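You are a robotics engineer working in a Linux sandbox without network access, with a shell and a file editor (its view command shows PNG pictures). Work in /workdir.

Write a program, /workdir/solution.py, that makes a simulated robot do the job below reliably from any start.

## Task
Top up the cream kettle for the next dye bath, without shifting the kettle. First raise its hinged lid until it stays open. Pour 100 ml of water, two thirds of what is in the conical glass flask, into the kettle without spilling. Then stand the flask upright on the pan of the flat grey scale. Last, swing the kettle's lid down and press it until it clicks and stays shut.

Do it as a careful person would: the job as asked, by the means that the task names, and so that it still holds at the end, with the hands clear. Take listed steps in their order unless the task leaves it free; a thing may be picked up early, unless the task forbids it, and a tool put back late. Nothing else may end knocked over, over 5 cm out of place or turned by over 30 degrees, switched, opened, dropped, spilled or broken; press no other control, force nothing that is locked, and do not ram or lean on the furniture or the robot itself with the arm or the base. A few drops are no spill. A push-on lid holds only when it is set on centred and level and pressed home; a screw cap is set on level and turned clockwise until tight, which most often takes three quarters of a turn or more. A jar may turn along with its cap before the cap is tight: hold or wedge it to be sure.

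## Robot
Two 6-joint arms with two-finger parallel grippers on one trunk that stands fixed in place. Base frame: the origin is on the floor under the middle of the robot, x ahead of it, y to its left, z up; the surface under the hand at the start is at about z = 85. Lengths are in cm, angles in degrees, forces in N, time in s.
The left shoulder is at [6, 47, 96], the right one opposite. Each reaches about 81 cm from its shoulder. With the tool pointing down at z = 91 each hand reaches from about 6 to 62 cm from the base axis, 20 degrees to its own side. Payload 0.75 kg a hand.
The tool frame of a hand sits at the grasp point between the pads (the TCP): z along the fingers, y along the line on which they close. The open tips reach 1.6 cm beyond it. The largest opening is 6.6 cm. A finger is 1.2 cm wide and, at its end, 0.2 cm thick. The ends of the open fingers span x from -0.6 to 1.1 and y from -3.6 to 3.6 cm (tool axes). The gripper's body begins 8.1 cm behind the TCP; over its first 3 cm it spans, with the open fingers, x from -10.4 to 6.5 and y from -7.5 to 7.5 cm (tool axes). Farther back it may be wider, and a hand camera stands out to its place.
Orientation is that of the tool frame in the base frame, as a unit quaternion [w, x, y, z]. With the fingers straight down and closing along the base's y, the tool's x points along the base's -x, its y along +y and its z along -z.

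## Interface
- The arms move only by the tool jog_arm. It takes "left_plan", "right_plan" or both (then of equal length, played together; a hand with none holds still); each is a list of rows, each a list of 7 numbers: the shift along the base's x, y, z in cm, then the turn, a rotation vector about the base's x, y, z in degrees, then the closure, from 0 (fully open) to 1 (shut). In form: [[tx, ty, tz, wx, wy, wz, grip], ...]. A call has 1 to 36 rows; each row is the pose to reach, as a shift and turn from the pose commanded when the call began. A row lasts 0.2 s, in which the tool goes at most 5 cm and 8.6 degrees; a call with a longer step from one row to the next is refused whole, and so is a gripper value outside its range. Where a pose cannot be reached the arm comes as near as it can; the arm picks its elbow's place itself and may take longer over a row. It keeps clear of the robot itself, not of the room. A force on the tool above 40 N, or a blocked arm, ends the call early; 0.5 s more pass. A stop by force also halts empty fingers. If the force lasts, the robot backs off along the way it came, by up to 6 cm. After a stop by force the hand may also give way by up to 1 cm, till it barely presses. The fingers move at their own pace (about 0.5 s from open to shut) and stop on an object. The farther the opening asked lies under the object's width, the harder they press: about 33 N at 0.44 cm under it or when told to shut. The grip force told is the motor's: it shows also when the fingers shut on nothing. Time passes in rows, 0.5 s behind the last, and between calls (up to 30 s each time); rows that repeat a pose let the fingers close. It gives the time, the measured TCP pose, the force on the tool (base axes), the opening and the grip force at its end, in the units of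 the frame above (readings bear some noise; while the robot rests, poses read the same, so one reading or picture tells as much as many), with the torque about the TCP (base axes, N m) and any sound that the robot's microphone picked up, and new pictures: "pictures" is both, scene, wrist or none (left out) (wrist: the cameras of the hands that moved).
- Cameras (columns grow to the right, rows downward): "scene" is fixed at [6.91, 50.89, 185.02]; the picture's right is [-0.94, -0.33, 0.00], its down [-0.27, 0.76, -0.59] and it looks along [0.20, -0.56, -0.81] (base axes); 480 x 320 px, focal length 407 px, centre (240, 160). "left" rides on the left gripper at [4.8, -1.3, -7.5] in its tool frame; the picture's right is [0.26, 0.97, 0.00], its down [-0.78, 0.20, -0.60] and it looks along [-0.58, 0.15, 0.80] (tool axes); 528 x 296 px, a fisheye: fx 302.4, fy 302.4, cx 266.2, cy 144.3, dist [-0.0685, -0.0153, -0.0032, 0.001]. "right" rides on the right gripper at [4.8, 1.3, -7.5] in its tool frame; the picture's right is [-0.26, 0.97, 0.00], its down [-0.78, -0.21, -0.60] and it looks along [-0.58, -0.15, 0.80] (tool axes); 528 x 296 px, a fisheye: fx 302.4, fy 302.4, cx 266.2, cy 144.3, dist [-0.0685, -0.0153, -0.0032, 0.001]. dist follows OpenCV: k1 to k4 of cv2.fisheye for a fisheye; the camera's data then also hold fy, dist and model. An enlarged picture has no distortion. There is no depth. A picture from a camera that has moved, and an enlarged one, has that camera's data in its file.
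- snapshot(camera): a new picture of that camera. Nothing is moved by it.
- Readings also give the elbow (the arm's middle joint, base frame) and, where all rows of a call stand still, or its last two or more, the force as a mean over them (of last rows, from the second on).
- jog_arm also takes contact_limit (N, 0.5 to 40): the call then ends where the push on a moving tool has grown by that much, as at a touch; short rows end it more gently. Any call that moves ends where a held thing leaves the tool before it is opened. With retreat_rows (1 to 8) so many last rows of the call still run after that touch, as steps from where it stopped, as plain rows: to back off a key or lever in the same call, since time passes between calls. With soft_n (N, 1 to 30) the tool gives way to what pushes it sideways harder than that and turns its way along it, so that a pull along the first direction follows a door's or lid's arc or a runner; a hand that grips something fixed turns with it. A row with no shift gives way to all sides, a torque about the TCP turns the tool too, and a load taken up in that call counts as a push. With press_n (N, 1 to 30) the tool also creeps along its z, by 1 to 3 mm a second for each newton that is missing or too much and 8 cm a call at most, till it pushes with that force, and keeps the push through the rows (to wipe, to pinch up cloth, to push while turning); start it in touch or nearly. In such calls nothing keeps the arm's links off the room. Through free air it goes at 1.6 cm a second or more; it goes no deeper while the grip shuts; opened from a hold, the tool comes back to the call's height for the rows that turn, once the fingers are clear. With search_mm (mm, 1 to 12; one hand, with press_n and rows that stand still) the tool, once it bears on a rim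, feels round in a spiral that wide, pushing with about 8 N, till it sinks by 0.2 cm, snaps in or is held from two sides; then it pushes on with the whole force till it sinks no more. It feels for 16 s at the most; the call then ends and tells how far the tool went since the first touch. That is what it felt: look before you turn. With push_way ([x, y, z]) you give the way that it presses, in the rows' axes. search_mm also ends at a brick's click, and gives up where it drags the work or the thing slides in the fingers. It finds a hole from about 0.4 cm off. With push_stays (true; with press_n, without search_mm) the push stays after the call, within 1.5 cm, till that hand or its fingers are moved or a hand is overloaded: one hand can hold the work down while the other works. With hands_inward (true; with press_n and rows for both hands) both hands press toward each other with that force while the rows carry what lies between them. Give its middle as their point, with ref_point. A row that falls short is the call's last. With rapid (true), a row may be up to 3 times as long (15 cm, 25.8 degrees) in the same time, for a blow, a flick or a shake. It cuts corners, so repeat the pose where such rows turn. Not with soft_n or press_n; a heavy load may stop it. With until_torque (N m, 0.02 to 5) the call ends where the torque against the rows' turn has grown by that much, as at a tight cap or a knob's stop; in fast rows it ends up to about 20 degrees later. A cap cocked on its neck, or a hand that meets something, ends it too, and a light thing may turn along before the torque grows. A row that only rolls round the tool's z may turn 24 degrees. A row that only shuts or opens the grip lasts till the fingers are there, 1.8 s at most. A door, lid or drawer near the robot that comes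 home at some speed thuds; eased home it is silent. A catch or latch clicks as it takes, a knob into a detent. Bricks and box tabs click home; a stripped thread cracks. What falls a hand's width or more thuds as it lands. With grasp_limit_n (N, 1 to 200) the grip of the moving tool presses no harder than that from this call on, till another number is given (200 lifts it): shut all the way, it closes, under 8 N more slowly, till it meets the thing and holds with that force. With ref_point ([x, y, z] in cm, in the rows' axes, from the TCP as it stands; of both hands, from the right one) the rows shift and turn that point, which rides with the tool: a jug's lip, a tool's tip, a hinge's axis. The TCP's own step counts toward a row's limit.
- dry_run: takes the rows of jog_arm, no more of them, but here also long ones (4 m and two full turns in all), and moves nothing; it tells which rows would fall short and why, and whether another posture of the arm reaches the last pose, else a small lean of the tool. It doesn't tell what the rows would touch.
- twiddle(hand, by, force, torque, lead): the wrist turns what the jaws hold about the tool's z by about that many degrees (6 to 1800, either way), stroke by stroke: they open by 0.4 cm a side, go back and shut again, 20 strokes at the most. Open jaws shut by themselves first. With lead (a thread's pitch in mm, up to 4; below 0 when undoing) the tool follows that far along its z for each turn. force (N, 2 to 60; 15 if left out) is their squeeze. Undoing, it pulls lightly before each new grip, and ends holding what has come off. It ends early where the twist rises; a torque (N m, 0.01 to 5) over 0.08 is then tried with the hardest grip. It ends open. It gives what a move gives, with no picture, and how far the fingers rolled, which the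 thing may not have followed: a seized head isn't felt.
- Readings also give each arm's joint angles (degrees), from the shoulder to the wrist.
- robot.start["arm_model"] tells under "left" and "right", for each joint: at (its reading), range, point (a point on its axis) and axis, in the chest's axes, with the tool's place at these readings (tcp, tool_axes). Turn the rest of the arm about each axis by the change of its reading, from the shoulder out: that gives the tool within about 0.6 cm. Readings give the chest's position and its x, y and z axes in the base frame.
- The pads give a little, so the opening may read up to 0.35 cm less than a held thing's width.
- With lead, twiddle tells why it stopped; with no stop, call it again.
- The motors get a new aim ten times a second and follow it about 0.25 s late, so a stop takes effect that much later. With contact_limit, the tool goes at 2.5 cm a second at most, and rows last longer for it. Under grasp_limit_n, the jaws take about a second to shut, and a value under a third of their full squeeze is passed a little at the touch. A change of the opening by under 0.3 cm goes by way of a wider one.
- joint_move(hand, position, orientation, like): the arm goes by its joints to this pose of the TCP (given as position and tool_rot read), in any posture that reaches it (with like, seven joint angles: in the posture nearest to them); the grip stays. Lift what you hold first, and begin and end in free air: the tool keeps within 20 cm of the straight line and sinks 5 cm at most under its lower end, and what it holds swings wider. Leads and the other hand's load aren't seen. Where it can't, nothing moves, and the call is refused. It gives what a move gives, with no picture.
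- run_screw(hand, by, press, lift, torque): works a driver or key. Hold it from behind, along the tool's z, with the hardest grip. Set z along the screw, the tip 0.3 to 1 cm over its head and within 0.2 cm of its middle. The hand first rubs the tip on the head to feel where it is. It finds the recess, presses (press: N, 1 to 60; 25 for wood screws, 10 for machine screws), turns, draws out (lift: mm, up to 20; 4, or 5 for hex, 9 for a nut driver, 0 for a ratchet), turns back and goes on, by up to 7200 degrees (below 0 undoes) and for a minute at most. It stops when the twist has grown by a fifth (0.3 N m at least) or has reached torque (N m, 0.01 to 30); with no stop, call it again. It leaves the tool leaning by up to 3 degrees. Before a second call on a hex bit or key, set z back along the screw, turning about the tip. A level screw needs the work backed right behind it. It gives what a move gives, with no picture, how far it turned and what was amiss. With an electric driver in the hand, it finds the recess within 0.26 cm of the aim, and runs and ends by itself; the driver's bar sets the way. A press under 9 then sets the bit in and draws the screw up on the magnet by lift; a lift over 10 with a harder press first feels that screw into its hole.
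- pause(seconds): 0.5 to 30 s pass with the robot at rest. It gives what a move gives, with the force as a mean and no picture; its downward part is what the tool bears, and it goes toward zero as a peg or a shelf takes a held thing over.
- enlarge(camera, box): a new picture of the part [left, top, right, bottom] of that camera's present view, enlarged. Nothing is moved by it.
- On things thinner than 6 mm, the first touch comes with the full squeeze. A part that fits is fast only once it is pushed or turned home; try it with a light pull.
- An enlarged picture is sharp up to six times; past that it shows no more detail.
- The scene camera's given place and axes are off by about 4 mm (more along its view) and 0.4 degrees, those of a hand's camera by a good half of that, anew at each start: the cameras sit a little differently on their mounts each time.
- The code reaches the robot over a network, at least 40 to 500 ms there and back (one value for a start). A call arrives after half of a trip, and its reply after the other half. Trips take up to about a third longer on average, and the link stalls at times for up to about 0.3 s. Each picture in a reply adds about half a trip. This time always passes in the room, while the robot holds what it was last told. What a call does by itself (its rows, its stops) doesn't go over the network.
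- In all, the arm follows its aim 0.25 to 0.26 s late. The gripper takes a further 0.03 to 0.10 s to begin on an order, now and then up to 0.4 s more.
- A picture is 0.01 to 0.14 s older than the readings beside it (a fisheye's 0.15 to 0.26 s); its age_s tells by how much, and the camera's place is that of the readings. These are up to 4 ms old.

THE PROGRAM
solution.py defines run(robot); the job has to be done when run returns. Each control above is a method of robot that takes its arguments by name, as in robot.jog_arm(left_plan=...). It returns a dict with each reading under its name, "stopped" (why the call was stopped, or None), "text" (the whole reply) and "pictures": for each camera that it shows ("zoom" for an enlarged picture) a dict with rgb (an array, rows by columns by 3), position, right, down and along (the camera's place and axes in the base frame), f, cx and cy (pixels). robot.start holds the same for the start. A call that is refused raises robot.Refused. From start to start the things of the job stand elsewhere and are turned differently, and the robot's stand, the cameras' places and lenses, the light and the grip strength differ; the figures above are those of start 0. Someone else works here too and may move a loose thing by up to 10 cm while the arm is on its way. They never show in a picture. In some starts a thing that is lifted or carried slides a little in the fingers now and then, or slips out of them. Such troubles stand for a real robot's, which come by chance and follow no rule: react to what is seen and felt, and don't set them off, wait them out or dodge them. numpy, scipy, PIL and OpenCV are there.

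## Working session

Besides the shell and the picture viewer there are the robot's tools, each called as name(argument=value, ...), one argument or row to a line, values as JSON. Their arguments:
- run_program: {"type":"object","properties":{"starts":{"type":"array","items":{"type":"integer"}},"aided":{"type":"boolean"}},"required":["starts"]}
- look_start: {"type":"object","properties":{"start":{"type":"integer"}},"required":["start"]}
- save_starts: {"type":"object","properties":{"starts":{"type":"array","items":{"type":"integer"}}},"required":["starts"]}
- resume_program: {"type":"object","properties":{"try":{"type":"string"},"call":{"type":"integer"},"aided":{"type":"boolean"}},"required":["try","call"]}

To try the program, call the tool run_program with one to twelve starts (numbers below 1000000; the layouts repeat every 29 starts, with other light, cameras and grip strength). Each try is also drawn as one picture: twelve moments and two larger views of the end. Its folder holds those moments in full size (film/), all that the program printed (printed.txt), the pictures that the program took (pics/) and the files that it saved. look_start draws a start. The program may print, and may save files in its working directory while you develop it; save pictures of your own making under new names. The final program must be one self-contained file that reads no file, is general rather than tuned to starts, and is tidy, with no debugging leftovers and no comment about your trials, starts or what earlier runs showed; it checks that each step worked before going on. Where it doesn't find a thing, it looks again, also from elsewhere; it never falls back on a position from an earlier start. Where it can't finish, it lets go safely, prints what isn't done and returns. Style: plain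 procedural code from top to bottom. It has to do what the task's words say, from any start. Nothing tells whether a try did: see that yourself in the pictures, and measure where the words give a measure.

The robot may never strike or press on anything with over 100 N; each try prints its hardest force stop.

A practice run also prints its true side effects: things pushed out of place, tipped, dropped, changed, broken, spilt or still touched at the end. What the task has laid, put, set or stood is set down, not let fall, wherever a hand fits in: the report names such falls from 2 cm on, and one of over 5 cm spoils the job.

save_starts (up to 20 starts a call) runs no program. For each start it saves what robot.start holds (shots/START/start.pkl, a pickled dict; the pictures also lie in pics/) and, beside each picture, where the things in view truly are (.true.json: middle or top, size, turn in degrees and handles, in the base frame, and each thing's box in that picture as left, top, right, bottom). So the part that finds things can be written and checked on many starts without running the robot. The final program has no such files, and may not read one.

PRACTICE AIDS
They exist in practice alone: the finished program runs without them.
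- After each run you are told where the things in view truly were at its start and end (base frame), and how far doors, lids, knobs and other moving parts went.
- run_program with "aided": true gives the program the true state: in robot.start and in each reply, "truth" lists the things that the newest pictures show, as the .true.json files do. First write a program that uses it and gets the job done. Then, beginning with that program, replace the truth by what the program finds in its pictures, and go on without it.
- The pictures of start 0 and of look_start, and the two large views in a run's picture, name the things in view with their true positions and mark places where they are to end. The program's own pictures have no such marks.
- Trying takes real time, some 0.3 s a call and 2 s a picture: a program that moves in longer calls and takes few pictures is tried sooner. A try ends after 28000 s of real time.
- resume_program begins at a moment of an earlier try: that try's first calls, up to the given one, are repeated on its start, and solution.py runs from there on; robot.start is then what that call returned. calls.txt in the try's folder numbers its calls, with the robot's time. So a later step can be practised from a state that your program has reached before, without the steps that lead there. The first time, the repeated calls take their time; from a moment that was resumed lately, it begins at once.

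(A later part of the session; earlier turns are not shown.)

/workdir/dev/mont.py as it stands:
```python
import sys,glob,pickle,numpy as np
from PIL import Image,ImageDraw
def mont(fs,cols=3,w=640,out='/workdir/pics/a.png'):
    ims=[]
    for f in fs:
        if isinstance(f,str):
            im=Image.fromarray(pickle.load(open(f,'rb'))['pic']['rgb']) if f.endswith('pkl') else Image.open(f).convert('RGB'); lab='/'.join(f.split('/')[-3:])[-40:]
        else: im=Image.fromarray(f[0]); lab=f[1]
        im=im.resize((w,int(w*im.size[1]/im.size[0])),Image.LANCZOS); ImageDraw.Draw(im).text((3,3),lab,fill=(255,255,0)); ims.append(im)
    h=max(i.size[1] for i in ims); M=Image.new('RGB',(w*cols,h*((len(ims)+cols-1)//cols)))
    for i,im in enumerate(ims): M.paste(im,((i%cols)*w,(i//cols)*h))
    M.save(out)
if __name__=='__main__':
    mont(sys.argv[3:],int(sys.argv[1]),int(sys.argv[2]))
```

```bash
cd /workdir && cat src/p5.py src/p6.py src/p7.py
```

```text
# --------------------------------------------------------------------------------- the flask

def neck_hold(slope):
    """The tool's pose in the flask's frame: on the neck, sloping down, with the camera on top."""
    turn = axes(heading(0, -slope), heading(-90))
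    return pose(NECK * UP - turn @ [.25, 0, -.3], turn)


def raised(flask, by):
    return pose(by * UP) @ flask


def on_pan(azimuth):
    return pose(apply(standing(world['scale']), PAN), [0, 0, azimuth])


def pouring(style, tilt):
    """The flask's pose as it tips to one side, its lip coming in over the kettle's mouth."""
    lip, azimuth, side, away = style
    early = max(0, 1 - tilt / 70) * np.array(away)
    return (pose(apply(standing(world['kettle']), lip), [0, 0, azimuth])
            @ pose((early + [0, .8, 0]) * [1, side, 1], [side * tilt, 0, 0]) @ pose([0, side * 1.8, -14.5]))


def room(path, hold):
    """The least gap along a path with the flask in the hand."""
    gap = 2.5
    for q in path or []:
        gap = min(gap, clearance('right', q, 3.4, hold=hold))
        if gap < 1.2:
            break
    return gap if path and gap >= 1.2 else 0


def carry_path(q, goal, hold):
    """Joint angles that take the upright flask to a pose, swinging round the shoulder, or None."""
    start = forward('right', q)[0]
    for rise in (0, 6, 12):
        for end in inverse('right', goal @ hold):
            if end[4] * q[4] < 0:
                continue
            twist = rotvec(goal @ hold @ inv(start))
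            tools = []
            for s in np.linspace(0, 1, int(abs(end - q).max() / 3.5) + 4)[1:]:
                wrist = forward('right', q + (end - q) * s)[2] + rise * np.sin(np.pi * s) * UP
                tools.append(pose(wrist, rot(twist * s) @ start[:3, :3]) @ pose([0, 0, HAND]))
            path = trace('right', q, tools)
            if room(path, hold):
                return path
    return None


def pour_styles(hold, wide):
    """The ways to hold the tipped flask over the kettle, best first, each with a posture in it.

    The lip stays near the middle of the kettle's mouth, or with wide, goes out to half its radius.
    """
    found = []
    radial = bearing(world['kettle'] - SHOULDER['right'])
    if wide:
        turns, spots = np.arange(-60, 61, 4), [2.6 * heading(a)[:2] for a in range(0, 360, 30)]
    else:
        turns, spots = np.arange(-100, 101, 8), [(0, 0), (-1.5, 0), (1.5, 0), (0, 1.5), (0, -1.5)]
    for turn, side, spot in itertools.product(turns, (1, -1), spots):
        for height in (24, 25, 26.5, 28, 30, 32, 34, 36):
            style = np.array([spot[0] - .5, spot[1], height]), radial + turn, side
            tools = [pouring((*style, 0), tilt) @ hold for tilt in (97, 84, 70)]
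            paths = list(filter(None, [trace('right', q, tools) for q in inverse('right', tools[0])]))
            gap = paths and room(paths[0], hold)
            for path in paths if gap else []:
                ease = min(abs(path[1][4]), path[1][2] - 8, 30) / 15 - abs(turn) / 100
                found.append((gap + ease - .35 * height - .4 * norm(spot), style, path[-1]))
            if gap > 2 if paths else True:
                break
    return [plan[1:] for plan in sorted(found, key=lambda plan: -plan[0])]


def set_down_path(q, hold):
    """The way from this posture to above the pan, and the flask's pose on the pan, or None."""
    azimuth = bearing((forward('right', q)[0] @ inv(hold))[:, 0]) - q[0]
    azimuth += bearing(world['scale'] - SHOULDER['right'])
    for turn in sorted(range(-60, 61, 10), key=abs):
        goal = on_pan(azimuth + turn)
        path = carry_path(q, raised(goal, 5), hold)
        down = path and trace('right', path[-1], [goal @ hold, drawn_back(goal @ hold)])
        if down and room(down[:1], hold) and clearance('right', down[1], at='flask') > 1:
            return path, goal
    return None


def pour_plan(postures, hold, wide):
    """A style of pouring that can be reached from one of these postures: the style, which one, the way."""
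    for style, tipped in pour_styles(hold, wide)[:60]:
        for away in ((0, 12, 3), (-8, 10, 1), (-15, 4, 1), (-4, 7, 8), (0, 0, 13), (-16, 0, 5)):
            tools = [pouring((*style, away), tilt) @ hold for tilt in range(60, -1, -10)]
            path = trace('right', tipped, tools)
            if not room(path, hold):
                continue
            for q in [q for q in postures if (q * path[-1])[3:5].min() > 0][:3]:
                way = carry_path(q, pouring((*style, away), 0), hold)
                if way and abs(way[-1] - path[-1]).max() < 1 and set_down_path(way[-1], hold):
                    return (*style, away), q, way
    return None


def flask_plan():
    """How to take the flask so that it can be tipped and set down: the hold and the posture before it."""
    plans = []
    for wide, slope in ((False, 20), (False, 11), (False, 32), (True, 11), (True, 20)):
        if wide and plans:
            break
        hold, grasps = neck_hold(slope), []
        for azimuth in range(-180, 180, 6):
            flask = standing([*world['flask'][:2], azimuth])
            tools = [drawn_back(flask @ hold), flask @ hold, raised(flask, LIFT) @ hold]
            for path in filter(None, [trace('right', q, tools) for q in inverse('right', tools[0])]):
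                if min(clearance('right', q, at='flask') for q in path) > 1.2:
                    strain = max(6 - min(self_gap('right', q) for q in path), 0) + abs(path[0][4]) / 30
                    grasps.append((strain + max(path[0][2] - 140, 0) / 5, tuple(path[-1]), path[0]))
        before = {lifted: q for _, lifted, q in sorted(grasps)}
        plan = before and pour_plan([np.array(q) for q in before], hold, wide)
        if plan:
            plans.append((plan[0][0][2], slope, hold, before[tuple(plan[1])], plan))
            if plan[0][0][2] < 27:
                break
    return min(plans)[2:] if plans else None


def flask_pose():
    return tool_pose('right') @ inv(now['hold'])


def flask_tilt():
    return np.degrees(np.arccos(flask_pose()[2, 2]))


def in_fingers():
    return 2.7 < now['right_gripper_width'] < 4.2


def carry(path):
    need(path, 'there is no way on for the flask')
    arrived = drive('right', path)
    need(in_fingers(), 'the flask left the fingers')
    need(arrived, 'the arm with the flask was stopped')


def check_hold():
    """Sees how the flask lies in the fingers now."""
    pic = photograph('right')
    seen = inv(camera_pose(pic, world)) @ flask_pose()
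    steps = itertools.product((0, -.4, .4), [0], (0, .5, -.5, -1, -1.5), [0], [0], [0])
    fits = [fit(pic, seen @ nudge(step, NECK), bare_edges, NECK, [.3, .1, .3, .3, 3, .01], (12, 8, 5, 3))
            for step in np.array(list(steps))]
    best = max(fits, key=lambda found: found['quality'] * (1.2 if found is fits[0] else 1))
    if best['quality'] > GOOD['flask']:
        now['hold'] = inv(nudge(difference(seen, best['seen'], NECK) * [1, 0, 1, 0, 1, 0], NECK)) @ now['hold']


def take_flask():
    """Takes the flask by the neck and lifts it."""
    if not calibrated('right'):
        calibrate('right', 'flask', 3)
    if not any(view['camera'] == 'right' and view['place'].startswith('scale') for view in views):
        calibrate('right', 'scale', 2)
    for _ in range(6):
        plan = flask_plan()
        need(plan, 'there is no way to take the flask and tip it over the kettle')
        hold, q = plan[:2]
        azimuth = bearing(forward('right', q)[0][:, 2])
        grip('right', OPENING)
        if not travel('right', q, 3.):
            has_moved('flask')
            continue
        for back in (3., 0.):
            if has_moved('flask', 'right'):
                break
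            flask = standing([*world['flask'][:2], azimuth])
            if not move('right', drawn_back(flask @ hold, back)):
                break
        else:
            settle('right', flask @ hold, .2)
            grip('right', 0, grasp_limit_n=200)
            now.update({'hold': hold, 'flask home': flask})
            if in_fingers():
                move('right', raised(flask, 1.5) @ hold, step=.5)
            if in_fingers():
                move('right', raised(flask, LIFT) @ hold)
            if in_fingers():
                return forget('flask')
            now['hold'] = None
            grip('right', OPENING)
        move('right', forward('right', q)[0])
        has_moved('flask', 'right')
    need(False, 'the flask could not be taken')


def tip(style, last, step):
    first = flask_tilt()
    tilts = np.linspace(first, last, int(abs(last - first) / step) + 2)[1:]
    carry(trace('right', joints('right'), [pouring(style, tilt) @ now['hold'] for tilt in tilts], strict=False))


def pour(tilt):
    """Tips the flask over the kettle as far as this, and rights it. Gives the tilt that it reached."""
    for _ in range(4):
        check_hold()
        has_moved('kettle')
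        plan = pour_plan([joints('right')], now['hold'], False) or pour_plan([joints('right')], now['hold'], True)
        need(plan, 'there is no way to tip the flask over the kettle')
        style, _, path = plan
        now['style'] = style
        carry(path)
        if has_moved('kettle'):
            continue
        check_hold()
        tip(style, 62, 4)
        if not has_moved('kettle'):
            break
        tip(style, 0, 4)
    else:
        need(False, 'the kettle keeps moving')
    check_hold()
    tip(style, 72, 2)
    tip(style, tilt - 1.5, .7)
    for _ in range(3):
        if tilt - flask_tilt() > .2:
            roll = np.array([0, 0, 0, 0, 0, style[2] * (tilt - flask_tilt())])
            carry([joints('right') + roll * share for share in (.3, .7, 1)])
    call('pause', seconds=3.)
    reached = flask_tilt()
    tip(style, 65, 4)
    tip(style, 0, 4)
    return reached


def over_pan():
    """Takes the flask to above the pan. Gives the pose in which it is to stand there."""
    for _ in range(4):
        check_hold()
        has_moved('scale')
        way = set_down_path(joints('right'), now['hold'])
        need(way, 'there is no way to the scale')
        carry(way[0])
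        if not has_moved('scale'):
            return way[1]
    need(False, 'the scale keeps moving')


def water_left():
    """How many ml the scene camera sees in the upright flask, or None."""
    amounts, readings = np.arange(20., 165), []
    for seconds in (2., .7, .6):
        call('pause', seconds=seconds)
        pic = photograph('scene', apply(flask_pose(), 6 * UP), 8)
        seen = slide(pic, [inv(camera_pose(pic, world)) @ flask_pose()], bare_edges, 30)
        found = fit(pic, seen, bare_edges, MIDDLE['flask'], [.5, .5, .5, .7, .7, .01])
        if found['quality'] > GOOD['flask']:
            eye = inv(found['seen'])[:3, 3]
            scores = [agreement(pic, found['seen'], surface_edges(eye, ml)) for ml in amounts]
            if max(scores) > .15:
                readings.append(amounts[np.argmax(scores)])
    return np.median(readings) if readings else None


def stand_flask(goal):
    """Lowers the flask till it bears on what is under this pose, lets go and draws back."""
    check_hold()
    move('right', raised(goal, 1.2) @ now['hold'])
    settle('right', raised(goal, 1.2) @ now['hold'], .2)
    move('right', raised(goal, -.5) @ now['hold'], step=.3, free=False)
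    grip('right', OPENING)
    now['hold'] = None
    move('right', drawn_back(tool_pose('right')))
    world['flask'] = np.r_[goal[:2, 3], 0]


def top_up():
    take_flask()
    wanted, tilt = FULL_ML - POUR_ML, 92.
    for _ in range(4):
        reached = pour(tilt)
        now['on pan'] = over_pan()
        left = water_left()
        need(left, 'the water in the flask cannot be seen')
        now['ml'] = left
        if left < wanted + 5:
            return
        tilt = reached + (left - wanted - 1) / 7.


def weigh():
    stand_flask(now['on pan'])
    park('right')


# ----------------------------------------------------------------------------------- the job

def begin(robot):
    for store in (now, world, views):
        store.clear()
    now.update(robot.start, robot=robot, lid=0., ml=FULL_ML, hold=None, clicked=False)
    world.update(scene=np.zeros(6), left=np.zeros(12), right=np.zeros(12))
    for hand in SIDE:
        now.update({hand + ' grip': 0., hand + ' aim': read_joints(hand), hand + ' lead': np.zeros((3, 6))})
        now[hand + ' picture'] = prepare(hand, robot.start['pictures'][hand])


def find_things():
    for thing in ('kettle', 'flask', 'scale'):
        find(thing)


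def put_flask_back():
    if flask_tilt() > 15:
        tip(now['style'], 0, 4)
    path = carry_path(joints('right'), raised(now['flask home'], LIFT), now['hold'])
    if path:
        carry(path)
    stand_flask(now['flask home'] if path else over_pan())


def let_go_safely():
    """Stands a held flask back on the bench, lets go of the lid and takes the hands clear."""
    for hand in SIDE:
        try:
            if hand == 'right' and now['hold'] is not None and in_fingers():
                put_flask_back()
            elif now[hand + ' grip'] > .5:
                grip(hand, KNOB_OPENING)
                move(hand, drawn_back(tool_pose(hand)))
            park(hand)
        except (RuntimeError, now['robot'].Refused) as trouble:
            print(f'The {hand} hand is not clear: {trouble}.')


def run(robot):
    begin(robot)
    steps = [('finding the things', find_things), ('raising the lid', open_lid), ('pouring 100 ml', top_up),
             ('standing the flask on the scale', weigh), ('shutting the lid', shut_lid)]
    for k, (_, step) in enumerate(steps):
        try:
            step()
        except (RuntimeError, robot.Refused) as trouble:
            print(f'Stopped: {trouble}. Not done: ' + ', '.join(name for name, _ in steps[k:]) + '.')
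            return let_go_safely()
    print(f'Done: about {FULL_ML - now["ml"]:.0f} ml poured, the flask on the scale, the lid shut.')
```

```bash
cd /workdir && cat dev/b.sh dev/hook.py dev/x8.py dev/t19.py dev/pick.py dev/sum.sh dev/ed.py dev/t15.py; ls runs | tail -30; ls runs/025_start7 | head -80
```

```text
#!/bin/bash
cd /workdir; cat src/p[0-9].py dev/hook.py "$@" > solution.py; python3 -c "import ast;ast.parse(open('solution.py').read())"


# ======== DEV HOOK
import pickle as _pk, time as _tm
_log=open('log.txt','w'); _n=[0]
def L(*a):
    print(f"[{now.get('t',0):.1f}]",*[np.round(x,2).tolist() if isinstance(x,(np.ndarray,float,list)) else x for x in a],file=_log,flush=True)
def truth_places(things):
    T={t['name']:t for t in things}; o={}
    if 'kettle lid' in T:
        c=np.array(T['kettle lid']['centre']); o['lid']=T['kettle lid']['now']
    if 'kettle' in T: k=T['kettle']; o['kettle']=np.r_[(np.array(k['centre'])-2.8*heading(k['yaw']))[:2],k['yaw']]
    if 'conical flask' in T: o['flask']=np.r_[T['conical flask']['centre'],T['conical flask']['tilt']]
    if 'yarn scale pan' in T: o['scale']=np.r_[np.array(T['yarn scale pan']['top'][:2])-[1.8,0],0]
    return o
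def TR(): return {k:np.round(v,1).tolist() for k,v in truth_places(now.get('truth',[])).items()}
_call=call
def call(name,**a):
    _q0=read_joints(a.get('hand','left'))
    try: r=_call(name,**a)
    except Exception as e: L('REFUSED',name,str(e)[:300]); raise
    extra=[l for l in r['text'].split('\n') if l and not l.startswith(('left_','right_','chest','t:','truth','left joints','right joints'))]
    if name not in('snapshot','enlarge'):
        h=a.get('hand') or ('left' if 'left_plan' in a else 'right')
        L(' call',_n[0]+1,name,h,len(a.get(h+'_plan',[])),'q',read_joints(h).round().astype(int),'F',now[h+'_contact_force'],'w',now[h+'_gripper_width'],now[h+'_grip_force'],r['stopped'] or '',' | '.join(extra)[:300])
    _n[0]+=1
    if name=='joint_move' and not r['stopped']:
        j=a['like']; s=SIDE[h]; print(h,*_q0.round(2),s*j[0],j[1]+11.3,j[3]-11.2,s*j[4],j[5],s*j[6],*read_joints(h).round(2),file=_lag,flush=True)
    return r
_lag=open('lag.txt','w')
_drive=drive
def drive(hand,path,*a,**k):
    q0=read_joints(hand); r=_drive(hand,path,*a,**k)
    L('  drive miss',difference(forward(hand,path[-1])[0],tool_pose(hand),0),'dq',read_joints(hand)-q0,'lag',now[hand+' aim']-read_joints(hand)); return r
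_fit=fit; _k=[0]; _qs=[]
def fit(pic,seen,shape,middle,slack,*a,**k):
    r=_fit(pic,seen,shape,middle,slack,*a,**k)
    if middle in (NECK,KNOB[2]): _qs.append(round(float(r['quality']),2)); return r
    _k[0]+=1
    im=cv2.resize(pic['rgb'],None,fx=2,fy=2,interpolation=cv2.INTER_CUBIC)
    for u,v in in_picture(pic,r['seen'],shape(inv(r['seen'])[:3,3]))[1]*2: cv2.circle(im,(int(u),int(v)),1,(255,0,0),-1)
    cv2.imwrite(f'f{_k[0]:03d}_{pic["camera"]}.jpg',im[...,::-1]); L(' fit',_k[0],pic['camera'],middle,'q',float(r['quality'])); return r
_photograph=photograph
def photograph(camera,*a):
    pic=_photograph(camera,*a)
    _pk.dump(dict(pic={k:v for k,v in pic.items() if k not in('layers','maps')},world=dict(world),now={k:v for k,v in now.items() if k not in('robot','pictures') and 'picture' not in k}),open(f'k{_n[0]:03d}_{camera}.pkl','wb')); return pic
_remember=remember
def remember(pic,thing,found):
    _remember(pic,thing,found); L(' remember',thing,world[thing],pic['camera'],world[pic['camera']],'misfit',[float(round(norm(misfit(v,world)),1)) for v in views],TR().get(thing,''))
def rebegin(robot):
    now.clear(); world.clear(); views.clear()
    now.update(robot.start, robot=robot, lid=0., ml=FULL_ML, hold=None, clicked=False)
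    world.update(scene=np.zeros(6), left=np.zeros(12), right=np.zeros(12))
def restore(robot,f):
    w,v,n=_pk.load(open('/workdir/runs/'+f,'rb')); world.update(w); views.extend(v); now.update(n); now.update(robot=robot)
def save(tag):
    _pk.dump((dict(world),list(views),{k:v for k,v in now.items() if k not in('robot','pictures','truth')}),open(f'state_{tag}.pkl','wb')); L('SAVED',tag,'after call',_n[0])
def _show(r): return np.round(np.hstack(r),2).tolist() if isinstance(r,tuple) else np.round(r,2).tolist() if isinstance(r,(float,np.ndarray)) else r
def _wrap(name,after=None,show=False):
    f=globals()[name]
    def g(*a,**k):
        L('>>',name); del _qs[:]; r=f(*a,**k); L('<<',name,str(_show(r))[:60] if show else '',str(_qs) if show and _qs else '',TR())
        if after: after(r)
        return r
    globals()[name]=g
for _f in ('take_knob','swing','let_go_of_knob','over_pan'): _wrap(_f)
for _f in ('pinch_knob','see_knob','lid_in_scene','water_left','pour','has_moved'): _wrap(_f,show=True)
_wrap('check_hold',lambda r:L('HOLD',difference(inv(neck_hold(np.degrees(np.arcsin(-now['hold'][2,2])))),inv(now['hold']),NECK),'slope',float(np.degrees(np.arcsin(-now['hold'][2,2]))),'pose',apply(flask_pose(),7.25*UP),float(flask_tilt())),True)
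for _f in ('open_lid','take_flask','top_up','weigh','shut_lid'): _wrap(_f,lambda r,n=_f:save(n))
_wrap('stand_flask',lambda r:cv2.imwrite('display.png',photograph('scene',apply(standing(world['scale']),np.array([-4,0,2.])),9)['rgb'][...,::-1]))
from t18 import *
def level_edges(eye, ml):
    water = water_profile(ml)
    return np.vstack([curve(rings(water[1:]), .15, True), glass_edges(eye, water[1, 1] + .5)])
def gauge(pic):
    camera = camera_pose(pic, world)
    def fitted(ml):
        def shape(eye): return level_edges(eye, ml)
        return ml, fit(pic, slide(pic, [inv(camera) @ flask_pose()], shape, 30), shape, MIDDLE['flask'], [.5, .5, .5, 1.5, 1.5, .01])
    ml, found = max(map(fitted, (50, 75, 110, 150)), key=lambda pair: pair[1]['quality']); hist=[ml]
    for _ in range(3):
        r, level = water_profile(ml)[1]
        front = np.array([heading(bearing(inv(found['seen'])[:3, 3]) + a) for a in range(-35, 36)])
        depths = np.arange(-.8, level + 1.2, .02)
        wall = front * (r + .275 * depths[:, None, None]) + (level - depths[:, None, None]) * UP
        shade = np.median(sample(pic['layers'][..., 0], project(pic, apply(found['seen'], wall))), axis=1)
        rise = np.roll(shade, -5) - np.roll(shade, 5)
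        dip = np.minimum(np.roll(shade, -9), np.roll(shade, 9)) - shade
        top = depths[(rise * (abs(depths) < .3)).argmax()]
        foot = depths[(dip * (depths > top + .4) * (depths < level + 1)).argmax()]
        lean = r * (camera @ found['seen'])[2, :3] @ front[35]
        M=np.arange(10,200.); ml = np.interp(foot - top + lean + FOOT, [water_profile(m)[1, 1] for m in M], M); hist.append(round(ml))
        found = fitted(ml)[1]
    tilt=np.degrees(np.arccos((camera @ found['seen'])[2,2]))
    return hist, round(found['quality'],2), round(top,2), round(rise.max(),2),round(dip[10:-10].max(),2), round(tilt,1), round(lean,2)
FOOT=.2
if __name__=='__main__':
  for run in TRUE:
   for mode in (0,1):
    out=[]
    for f in level_pics(run):
        pic=loadk(f,True)
        if mode:
            at=apply(inv(camera_pose(pic,world))@flask_pose(),14.4*UP); cv2.circle(pic['usable'],project(pic,at).astype(int).tolist(),int(3.2*pic['f']/at[2]),1,-1); pic['usable'][:3]=0
        out.append(gauge(pic))
    print(run,mode,TRUE[run],'tilt',true_flask()['tilt'],[o[0][-1]-TRUE[run] for o in out],str(out[-1]).replace('np.float64','').replace('np.float32',''))
import sys,glob,re,os
def pics_in(run,func):
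    """files k###.pkl taken inside calls of func, grouped by call"""
    d='/workdir/runs/'+run; out=[]; last=0; 
    ks={int(os.path.basename(f)[1:4]):f for f in glob.glob(d+'/k*.pkl')}
    import pickle
    lines=open(d+'/log.txt').read().split('\n'); T=[]
    for l in lines:
        if l.endswith('>> '+func): t0=float(l[1:l.index(']')])
        if '<< '+func+' ' in l: T.append((t0,float(l[1:l.index(']')]),l))
    tk={k:pickle.load(open(f,'rb'))['now']['t'] for k,f in ks.items()}
    return [([ks[k] for k in sorted(ks) if a-.06<=tk[k]<=b+.06],l) for a,b,l in T]
#!/bin/bash
# usage: sum.sh RUN pattern
cd /workdir/runs; for d in $(ls -d $1_start* | sort -t t -k3 -n); do echo "== $d"; grep -E "$2" $d/log.txt | sed -e "s/, 'scale.*//" -e "s/'//g" | cut -c1-${3:-190}; done
def sub(f,a,b,n=1):
    f='/workdir/'+f; s=open(f).read(); assert s.count(a)>=1,('missing',a[:60]); assert n==0 or s.count(a)==n,('many',a[:60]); open(f,'w').write(s.replace(a,b))
def cut(f,a,b,new):
    f='/workdir/'+f; s=open(f).read(); i=s.index(a); j=s.index(b,i+1) if b else len(s); open(f,'w').write(s[:i]+new+s[j:])
from t1 import *
import glob
exec(''.join(open(f).read() for f in sorted(glob.glob('/workdir/src/p[3-7].py'))))
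def loads(f):
    w,v,n=pickle.load(open('/workdir/runs/'+f,'rb')); world.clear(); world.update(w); views[:]=v; now.update(n)
if __name__=='__main__':
    loads('024_start2/state_open_lid.pkl'); print({k:v.round(1).tolist() for k,v in world.items()},now['lid'])
    for slope in (20,11,32,0,45):
        S=pour_styles(neck_hold(slope)); print(slope,len(S),[(s[0].tolist(),round(s[1]),s[2],q.round().astype(int).tolist()) for s,q in S[:4]])
    t=time.time(); P=flask_plan(); print(P is not None,time.time()-t)
016_start3
017_start3
018_start13
018_start3
019_start13
019_start3
020_start3
021_start3
022_start12
022_start3
023_start0
023_start12
023_start13
023_start16
023_start2
023_start3
024_start0
024_start1
024_start2
024_start3
024_start4
024_start5
025_start12
025_start13
025_start16
025_start17
025_start19
025_start2
025_start6
025_start7
calls.txt
display.png
f001_scene.jpg
f002_scene.jpg
f003_scene.jpg
f004_scene.jpg
f005_left.jpg
f006_scene.jpg
f007_left.jpg
f008_scene.jpg
f009_left.jpg
f010_scene.jpg
f011_left.jpg
f012_left.jpg
f013_left.jpg
f014_scene.jpg
f015_right.jpg
f016_scene.jpg
f017_right.jpg
f018_scene.jpg
f019_right.jpg
f020_scene.jpg
f021_right.jpg
f022_scene.jpg
f023_right.jpg
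f024_right.jpg
f025_right.jpg
f026_scene.jpg
f027_scene.jpg
f028_scene.jpg
f029_scene.jpg
f030_scene.jpg
f031_scene.jpg
f032_scene.jpg
f033_scene.jpg
f034_scene.jpg
f035_left.jpg
f036_scene.jpg
f037_left.jpg
film
film.png
k001_scene.pkl
k002_scene.pkl
k003_scene.pkl
k004_scene.pkl
k005_scene.pkl
k006_scene.pkl
k009_scene.pkl
k010_left.pkl
k014_scene.pkl
k015_left.pkl
k020_scene.pkl
k021_left.pkl
k025_scene.pkl
k026_left.pkl
k034_left.pkl
k035_left.pkl
k037_left.pkl
k039_left.pkl
k043_left.pkl
k048_left.pkl
k053_left.pkl
k054_left.pkl
k056_left.pkl
k058_left.pkl
k063_left.pkl
k068_left.pkl
k072_left.pkl
k077_left.pkl
k082_scene.pkl
k083_right.pkl
k087_scene.pkl
k088_right.pkl
k093_scene.pkl
k094_right.pkl
k099_scene.pkl
k100_right.pkl
k106_scene.pkl
k107_right.pkl
k113_right.pkl
```

```bash
cd /workdir && cat dev/t18.py dev/t1.py | head -90; sed -n '1,400p' runs/025_start7/log.txt | grep -vE "remember| fit " | cut -c1-210 | sed -n '28,125p'
```

```text
from t15 import *
from pick import pics_in
from mont import mont
TRUE={'024_start0':48,'024_start1':41,'024_start3':48,'024_start4':50,'024_start5':51,'025_start12':42,'025_start13':41,'025_start16':48,'025_start17':44,'025_start19':49,'025_start2':54,'025_start6':45,'025_start7':58}
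def loadk(f,mask=True):
    d=pickle.load(open(f,'rb')); world.clear(); world.update(d['world']); now.update(d['now']); p=d['pic']; u=p['usable']; q=prepare(p['camera'],p)
    if mask: q['usable']=u
    return q
def level_pics(run): return [f for f in pics_in(run,'water_left')[-1][0] if 'scene' in f][-3:]
def true_flask():
    return [t for t in now['truth'] if t['name']=='conical flask'][0]
if __name__=='__main__':
  ims=[]
  for run in ('025_start7','025_start17','025_start12','024_start3'):
    pic=loadk(level_pics(run)[-1],False); seen=inv(camera_pose(pic,world))@flask_pose()
    r=fit(pic,slide(pic,[seen],bare_edges,30),bare_edges,6,[.5,.5,.5,2,2,.01]); eye=inv(r['seen'])[:3,3]
    u,v=project(pic,apply(r['seen'],np.r_[unit(eye[:2])*2.5,.5])).astype(int)
    S=7; im=cv2.resize(pic['rgb'],None,fx=S,fy=S,interpolation=cv2.INTER_CUBIC)
    for e,c in ((bare_edges(eye),(255,0,0)),(curve(rings(water_profile(TRUE[run])[1:]),.5,True),(0,255,0)),(curve(rings(FLASK_INSIDE[:1]),.5,True),(0,0,255))):
        for a,b in in_picture(pic,r['seen'],e)[1]*S: cv2.circle(im,(int(a),int(b)),2,c,-1)
    ims.append((np.ascontiguousarray(im[max(0,v-45)*S:(v+35)*S,max(0,u-90)*S:(u+90)*S]),run))
  print(true_flask()); mont(ims,2,900)
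import sys,json,pickle,time; sys.path.insert(0,'/workdir/dev')
exec(open('/workdir/src/p1.py').read()+open('/workdir/src/p2.py').read())
def truth_places(things):
    T={t['name']:t for t in things}; o={}
    if 'kettle lid' in T:
        c=np.array(T['kettle lid']['centre']); o['kettle']=np.r_[c[:2],bearing(np.array(T['kettle lid']['pivot'])-c)]
    if 'conical flask' in T: o['flask']=np.r_[T['conical flask']['centre'][:2],0]
    if 'yarn scale pan' in T: o['scale']=np.r_[np.array(T['yarn scale pan']['top'][:2])-[1.8,0],0]
    return o
def reset():
    world.clear(); views.clear(); world.update(scene=np.zeros(6),left=np.zeros(12),right=np.zeros(12)); now.update(lid=0.,ml=150.)
def draw(pic,seen,edge,s=2):
    im=cv2.resize(pic['rgb'],None,fx=s,fy=s,interpolation=cv2.INTER_CUBIC)
    for u,v in in_picture(pic,seen,edge)[1]*s: cv2.circle(im,(int(u),int(v)),1,(255,0,0),-1)
    return im
if __name__=='__main__':
  for s in range(40):
    reset(); d=pickle.load(open(f'/workdir/shots/{s}/start.pkl','rb')); now.update(d)
    P=truth_places(json.load(open(f'/workdir/shots/{s}/pics/000_scene.true.json'))['things']); pic=prepare('scene',d['pictures']['scene']); line=f'{s}'
    for th in P:
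        t=time.time(); C=candidates(pic,th); e=[norm((c-P[th])[:2]) for c in C]; k=int(np.argmin(e))
        line+=f' | {th} #{k} {e[k]:.1f} {C[k][2]:.0f} {time.time()-t:.1f}s'
    print(line)
[31.1]  call 32 joint_move left 0 q [-79, 22, 86, 73, 77, 79] F [0.1, -1.9, 5.1] w 4.6 0.0  
[32.2]  call 33 pause right 0 q [0, -8, 80, 0, 109, 0] F [-1.1, -0.9, -2.5] w 6.6 0.0  
[32.2] >> see_knob
[32.2] << see_knob [0.0, -0.14, 0.21, 0.12] [0.67, 0.0, 0.0, 0.0, 0.0, 0.0] {'lid': -0.0, 'kettle': [39.4, 10.2, 72.0], 'flask': [37.9, -32.5, 92.2, 0.0], 'scale': [44.0, -10.0, 0.0]}
[32.2] >> has_moved
[32.2] << has_moved False  {'lid': -0.0, 'kettle': [39.4, 10.2, 72.0], 'flask': [37.9, -32.5, 92.2, 0.0], 'scale': [44.0, -10.0, 0.0]}
[32.2] >> pinch_knob
[33.7]  call 36 jog_arm left 2 q [-74, 24, 86, 75, 72, 79] F [-4.6, 12.2, -1.2] w 4.6 0.1  
[33.7]   drive miss [-0.07, 0.14, 0.0, -0.21, -0.27, -0.12] dq [4.5, 1.3, -0.5, 1.6, -5.1, -0.8] lag [0.25, -0.19, -0.77, 0.57, -0.13, -0.32]
[33.7] >> see_knob
[33.7] << see_knob [0.0, 0.06, 0.03, 0.1] [0.65] {'lid': -0.0, 'kettle': [39.4, 10.2, 72.0], 'flask': [37.9, -32.5, 92.2, 0.0], 'scale': [44.0, -10.0, 0.0]}
[34.8]  call 38 jog_arm left 2 q [-71, 25, 85, 76, 69, 79] F [-6.3, 13.8, -2.2] w 4.6 0.0  
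[34.8]   drive miss [0.04, -0.03, -0.03, 0.2, 0.02, -0.27] dq [3.3, 1.4, -0.7, 1.3, -2.7, -0.2] lag [0.29, -0.25, -0.63, 0.66, -0.39, -0.12]
[34.8] >> see_knob
[34.8] << see_knob [0.0, -0.04, 0.04, 0.06] [0.62] {'lid': -0.0, 'kettle': [39.4, 10.2, 72.0], 'flask': [37.9, -32.5, 92.2, 0.0], 'scale': [44.0, -10.0, 0.0]}
[38.1]  call 40 jog_arm left 3 q [-71, 25, 85, 76, 69, 78] F [-5.7, 14.8, 0.2] w 2.3 8.3  
[38.1] << pinch_knob [-0.04, 0.04, 0.06] [0.62] {'lid': 0.0, 'kettle': [39.3, 10.2, 72.0], 'flask': [37.9, -32.5, 92.2, 0.0], 'scale': [44.0, -10.0, 0.0]}
[38.1] << take_knob   {'lid': 0.0, 'kettle': [39.3, 10.2, 72.0], 'flask': [37.9, -32.5, 92.2, 0.0], 'scale': [44.0, -10.0, 0.0]}
[38.1] >> swing
[44.1]  call 41 jog_arm left 26 q [-47, -3, 104, 49, 19, 45] F [12.6, -12.5, 3.5] w 2.3 8.1  
[44.1]   drive miss [0.24, -0.26, 0.13, 0.34, 0.19, -0.76] dq [23.7, -27.8, 19.1, -27.3, -50.2, -33.3] lag [-0.13, -1.82, -0.09, 0.04, -0.23, 0.0]
[44.1] << swing   {'lid': 75.2, 'kettle': [39.4, 10.4, 74.0], 'flask': [37.9, -32.5, 92.2, 0.0], 'scale': [44.0, -10.0, 0.0]}
[45.1]  call 42 pause right 0 q [0, -8, 79, 0, 109, 0] F [-0.7, -0.3, -1.3] w 6.6 0.0  
[45.1] >> see_knob
[45.1] << see_knob [80.16, -0.29, 0.09, -0.02] [0.34, 0.47, 0.47, 0.42] {'lid': 75.2, 'kettle': [39.4, 10.4, 74.0], 'flask': [37.9, -32.5, 92.2, 0.0], 'scale': [44.0, -10.0, 0.0]}
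[45.1] >> swing
[46.3]  call 44 jog_arm left 1 q [-48, -3, 104, 49, 19, 46] F [3.4, 2.2, -9.3] w 2.3 8.1  
[46.3]   drive miss [0.1, -0.32, 0.01, 0.61, 0.41, 0.39] dq [-0.5, 0.0, -0.1, 0.7, 0.8, 0.4] lag [-0.16, -1.72, -0.9, 0.63, -0.26, -0.0]
[46.3] << swing   {'lid': 73.8, 'kettle': [39.5, 10.6, 75.0], 'flask': [37.9, -32.5, 92.2, 0.0], 'scale': [44.0, -10.0, 0.0]}
[46.3] >> let_go_of_knob
[47.7]  call 45 jog_arm left 3 q [-48, -3, 104, 49, 20, 46] F [1.0, 0.9, -6.2] w 4.6 0.0  heard: click
[48.9]  call 46 jog_arm left 3 q [-51, -13, 108, 44, 26, 52] F [8.7, -9.1, 4.1] w 4.6 0.1  
[48.9]   drive miss [0.05, -0.24, 0.15, 0.4, 0.06, 0.34] dq [-3.8, -10.6, 4.8, -5.4, 7.0, 5.5] lag [-0.42, -1.53, -0.03, -0.07, 0.4, -0.26]
[50.5]  call 47 pause right 0 q [0, -8, 79, 0, 109, 0] F [-2.0, -0.5, -0.8] w 6.6 0.0  
[50.5] >> see_knob
[50.5] << see_knob [0.0, 0.24, 0.23, -0.14] [0.68, 0.23, 0.25, 0.22, 0.23, 0.22] {'lid': -0.0, 'kettle': [39.5, 10.6, 75.0], 'flask': [37.9, -32.5, 92.2, 0.0], 'scale': [44.0, -10.0, 0.0]}
[50.5] << let_go_of_knob   {'lid': -0.0, 'kettle': [39.5, 10.6, 75.0], 'flask': [37.9, -32.5, 92.2, 0.0], 'scale': [44.0, -10.0, 0.0]}
[50.5] >> take_knob
[52.9]  call 49 jog_arm left 3 q [-52, -14, 109, 44, 27, 52] F [7.9, -7.4, 1.9] w 4.6 0.1  
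[54.1]  call 50 joint_move left 0 q [-65, 0, 98, 59, 48, 68] F [-3.5, 11.8, -6.0] w 4.6 0.1  
[55.5]  call 51 joint_move left 0 q [-79, 22, 86, 73, 77, 79] F [-2.3, 15.0, -3.0] w 4.6 0.1  
[56.6]  call 52 pause right 0 q [0, -8, 79, 0, 109, 0] F [-0.3, -1.0, -1.2] w 6.6 0.1  
[56.6] >> see_knob
[56.6] << see_knob [0.0, 0.01, 0.37, 0.02] [0.64, 0.0, 0.0, 0.0, 0.0, 0.0] {'lid': -0.0, 'kettle': [39.5, 10.6, 75.0], 'flask': [37.9, -32.5, 92.2, 0.0], 'scale': [44.0, -10.0, 0.0]}
[56.6] >> has_moved
[56.6] << has_moved False  {'lid': -0.0, 'kettle': [39.5, 10.6, 75.0], 'flask': [37.9, -32.5, 92.2, 0.0], 'scale': [44.0, -10.0, 0.0]}
[56.6] >> pinch_knob
[58.2]  call 55 jog_arm left 2 q [-74, 24, 86, 75, 72, 79] F [-6.1, 14.3, -3.0] w 4.6 0.0  
[58.2]   drive miss [-0.09, 0.0, 0.08, 0.07, -0.22, -0.1] dq [4.9, 1.5, 0.0, 1.5, -4.9, -0.6] lag [0.15, -0.18, -0.91, 0.54, -0.29, -0.23]
[58.2] >> see_knob
[58.2] << see_knob [0.0, 0.04, 0.22, 0.03] [0.63] {'lid': -0.0, 'kettle': [39.5, 10.6, 75.0], 'flask': [37.9, -32.5, 92.2, 0.0], 'scale': [44.0, -10.0, 0.0]}
[59.3]  call 57 jog_arm left 2 q [-71, 25, 85, 76, 69, 78] F [-6.0, 13.3, -1.5] w 4.6 0.1  
[59.3]   drive miss [0.02, 0.05, -0.08, 0.05, -0.23, -0.3] dq [3.2, 1.1, -0.4, 1.1, -3.1, -0.2] lag [0.24, -0.22, -0.64, 0.9, -0.42, -0.27]
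[59.3] >> see_knob
[59.3] << see_knob [0.0, 0.15, 0.31, 0.03] [0.59] {'lid': -0.0, 'kettle': [39.5, 10.6, 75.0], 'flask': [37.9, -32.5, 92.2, 0.0], 'scale': [44.0, -10.0, 0.0]}
[60.2]  call 59 jog_arm left 1 q [-71, 24, 86, 77, 68, 78] F [4.5, -16.8, -0.8] w 4.6 0.1  
[60.2]   drive miss [0.16, 0.1, -0.01, -0.38, 0.27, -0.12] dq [0.3, -0.2, 0.4, 0.8, -0.6, -0.2] lag [0.22, -2.4, 0.19, 0.54, -0.12, -0.07]
[61.0]  call 60 jog_arm left 1 q [-71, 25, 86, 76, 69, 78] F [1.8, -1.5, 5.1] w 4.6 0.1  
[61.0]   drive miss [-0.22, -0.19, 0.13, 0.46, -0.24, 0.2] dq [0.1, 0.2, 0.2, -0.6, 0.5, 0.2] lag [0.12, -0.33, -0.01, -0.1, 0.18, 0.24]
[61.9]  call 61 jog_arm left 1 q [-71, 25, 86, 76, 69, 79] F [0.3, -0.3, -7.6] w 4.6 0.0  
[61.9]   drive miss [-0.13, -0.07, -0.04, 0.21, -0.18, 0.48] dq [-0.2, -0.1, -0.1, 0.0, 0.0, 0.4] lag [-0.16, -2.41, -0.74, 0.77, -0.32, -0.16]
[62.8]  call 62 jog_arm left 1 q [-71, 24, 86, 77, 69, 79] F [-1.2, -0.3, -8.2] w 4.6 0.0  
[62.8]   drive miss [0.27, 0.15, -0.1, -0.34, 0.39, 0.03] dq [0.0, -0.1, -0.3, 0.6, -0.3, -0.3] lag [0.29, -2.31, -0.53, 0.4, -0.23, -0.41]
[62.8] >> see_knob
[62.8] << see_knob [0.0, 0.05, 0.32, 0.04] [0.59] {'lid': -0.0, 'kettle': [39.5, 10.6, 75.0], 'flask': [37.9, -32.5, 92.2, 0.0], 'scale': [44.0, -10.0, 0.0]}
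[63.7]  call 64 jog_arm left 1 q [-71, 24, 86, 76, 69, 78] F [6.0, -14.5, -0.6] w 4.6 0.0  
[63.7]   drive miss [0.09, -0.16, 0.05, 0.34, -0.16, -0.56] dq [0.1, -0.1, 0.2, -0.7, 0.4, -0.4] lag [0.19, -2.21, 0.29, 0.21, -0.02, -0.19]
[64.5]  call 65 jog_arm left 1 q [-71, 24, 86, 76, 69, 78] F [0.2, -1.8, 5.2] w 4.6 0.0  
[64.5]   drive miss [-0.12, -0.15, 0.04, 0.1, 0.0, 0.27] dq [-0.1, 0.0, 0.5, 0.4, -0.2, 0.2] lag [-0.21, -0.22, -0.11, 0.31, -0.22, 0.27]
[65.3]  call 66 jog_arm left 1 q [-71, 25, 86, 76, 69, 79] F [-4.5, 14.1, -3.1] w 4.6 0.0  
[65.3]   drive miss [-0.23, -0.02, 0.01, 0.06, -0.18, 0.83] dq [-0.1, 0.2, -0.2, -0.2, 0.0, 0.6] lag [-0.11, -0.32, -0.73, 0.31, -0.22, -0.33]
[66.1]  call 67 jog_arm left 1 q [-71, 24, 86, 76, 69, 78] F [1.3, -0.4, -8.2] w 4.6 0.1  
[66.1]   drive miss [-0.04, 0.03, -0.05, -0.25, 0.0, -0.08] dq [0.0, -0.2, 0.0, 0.2, -0.2, -0.8] lag [-0.11, -2.31, -0.93, 0.21, -0.02, 0.04]
[66.1] >> see_knob
[66.1] << see_knob [0.0, -0.0, 0.33, 0.14] [0.59] {'lid': -0.0, 'kettle': [39.5, 10.6, 75.0], 'flask': [37.9, -32.5, 92.2, 0.0], 'scale': [44.0, -10.0, 0.0]}
[69.0]  call 69 jog_arm left 3 q [-71, 24, 86, 76, 69, 78] F [3.9, -12.6, 0.1] w 2.35 8.1  
[69.0] << pinch_knob [-0.0, 0.33, 0.14] [0.59] {'lid': 0.2, 'kettle': [39.5, 10.6, 75.0], 'flask': [37.9, -32.5, 92.2, 0.0], 'scale': [44.0, -10.0, 0.0]}
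[69.0] << take_knob   {'lid': 0.2, 'kettle': [39.5, 10.6, 75.0], 'flask': [37.9, -32.5, 92.2, 0.0], 'scale': [44.0, -10.0, 0.0]}
[69.0] >> swing
[74.8]  call 70 jog_arm left 26 q [-47, -3, 104, 49, 19, 46] F [6.3, -11.7, 3.0] w 2.3 8.2  
[74.8]   drive miss [-0.04, -0.21, 0.17, 0.37, 0.29, 0.72] dq [23.7, -26.9, 18.0, -27.1, -49.5, -31.7] lag [0.48, -1.87, -0.14, -0.46, -0.63, 0.2]
[74.8] << swing   {'lid': 69.7, 'kettle': [39.6, 10.8, 73.0], 'flask': [37.9, -32.5, 92.2, 0.0], 'scale': [44.0, -10.0, 0.0]}
[75.9]  call 71 pause right 0 q [0, -8, 79, 0, 109, 0] F [-0.6, -0.4, -0.7] w 6.6 0.1  
[75.9] >> see_knob
[75.9] << see_knob [76.88, -0.06, 0.02, -0.04] [0.6, 0.31, 0.32, 0.32] {'lid': 70.5, 'kettle': [39.6, 10.8, 73.0], 'flask': [37.9, -32.5, 92.2, 0.0], 'scale': [44.0, -10.0, 0.0]}
[75.9] >> swing
[77.1]  call 73 jog_arm left 2 q [-45, -4, 106, 46, 15, 46] F [8.2, -12.1, 2.7] w 2.3 8.4  
[77.1]   drive miss [-0.01, -0.17, 0.15, 0.51, 0.29, 0.45] dq [2.1, -0.8, 1.5, -2.7, -3.7, -0.5] lag [0.47, -1.82, 0.03, 0.29, -0.82, -0.3]
[77.1] << swing   {'lid': 74.0, 'kettle': [39.6, 10.8, 72.0], 'flask': [37.9, -32.5, 92.2, 0.0], 'scale': [44.0, -10.0, 0.0]}
[77.1] >> let_go_of_knob
[78.5]  call 74 jog_arm left 3 q [-44, -4, 106, 46, 14, 45] F [8.4, -11.3, 4.2] w 4.6 0.1  
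[79.7]  call 75 jog_arm left 3 q [-48, -15, 111, 40, 21, 52] F [8.8, -7.9, 3.0] w 4.6 0.0  
[79.7]   drive miss [-0.05, 0.07, 0.19, -0.13, 0.04, 0.53] dq [-3.0, -10.9, 4.9, -6.7, 6.3, 7.1] lag [-0.16, -1.52, 0.03, -0.47, 0.17, 0.52]
[81.3]  call 76 pause right 0 q [0, -8, 79, 0, 109, 0] F [-0.6, -0.9, 0.2] w 6.6 0.1  
[81.3] >> see_knob
[81.3] << see_knob [80.59, 0.09, -0.03, -0.02] [0.0, 0.32, 0.58, 0.43, 0.34, 0.24] {'lid': 74.2, 'kettle': [39.6, 10.8, 72.0], 'flask': [37.9, -32.5, 92.2, 0.0], 'scale': [44.0, -10.0, 0.0]}
[81.3] << let_go_of_knob   {'lid': 74.2, 'kettle': [39.6, 10.8, 72.0], 'flask': [37.9, -32.5, 92.2, 0.0], 'scale': [44.0, -10.0, 0.0]}
[83.0]  call 78 joint_move left 0 q [-23, -15, 93, 18, 53, 29] F [-7.8, 3.3, -9.6] w 4.6 0.0  
```

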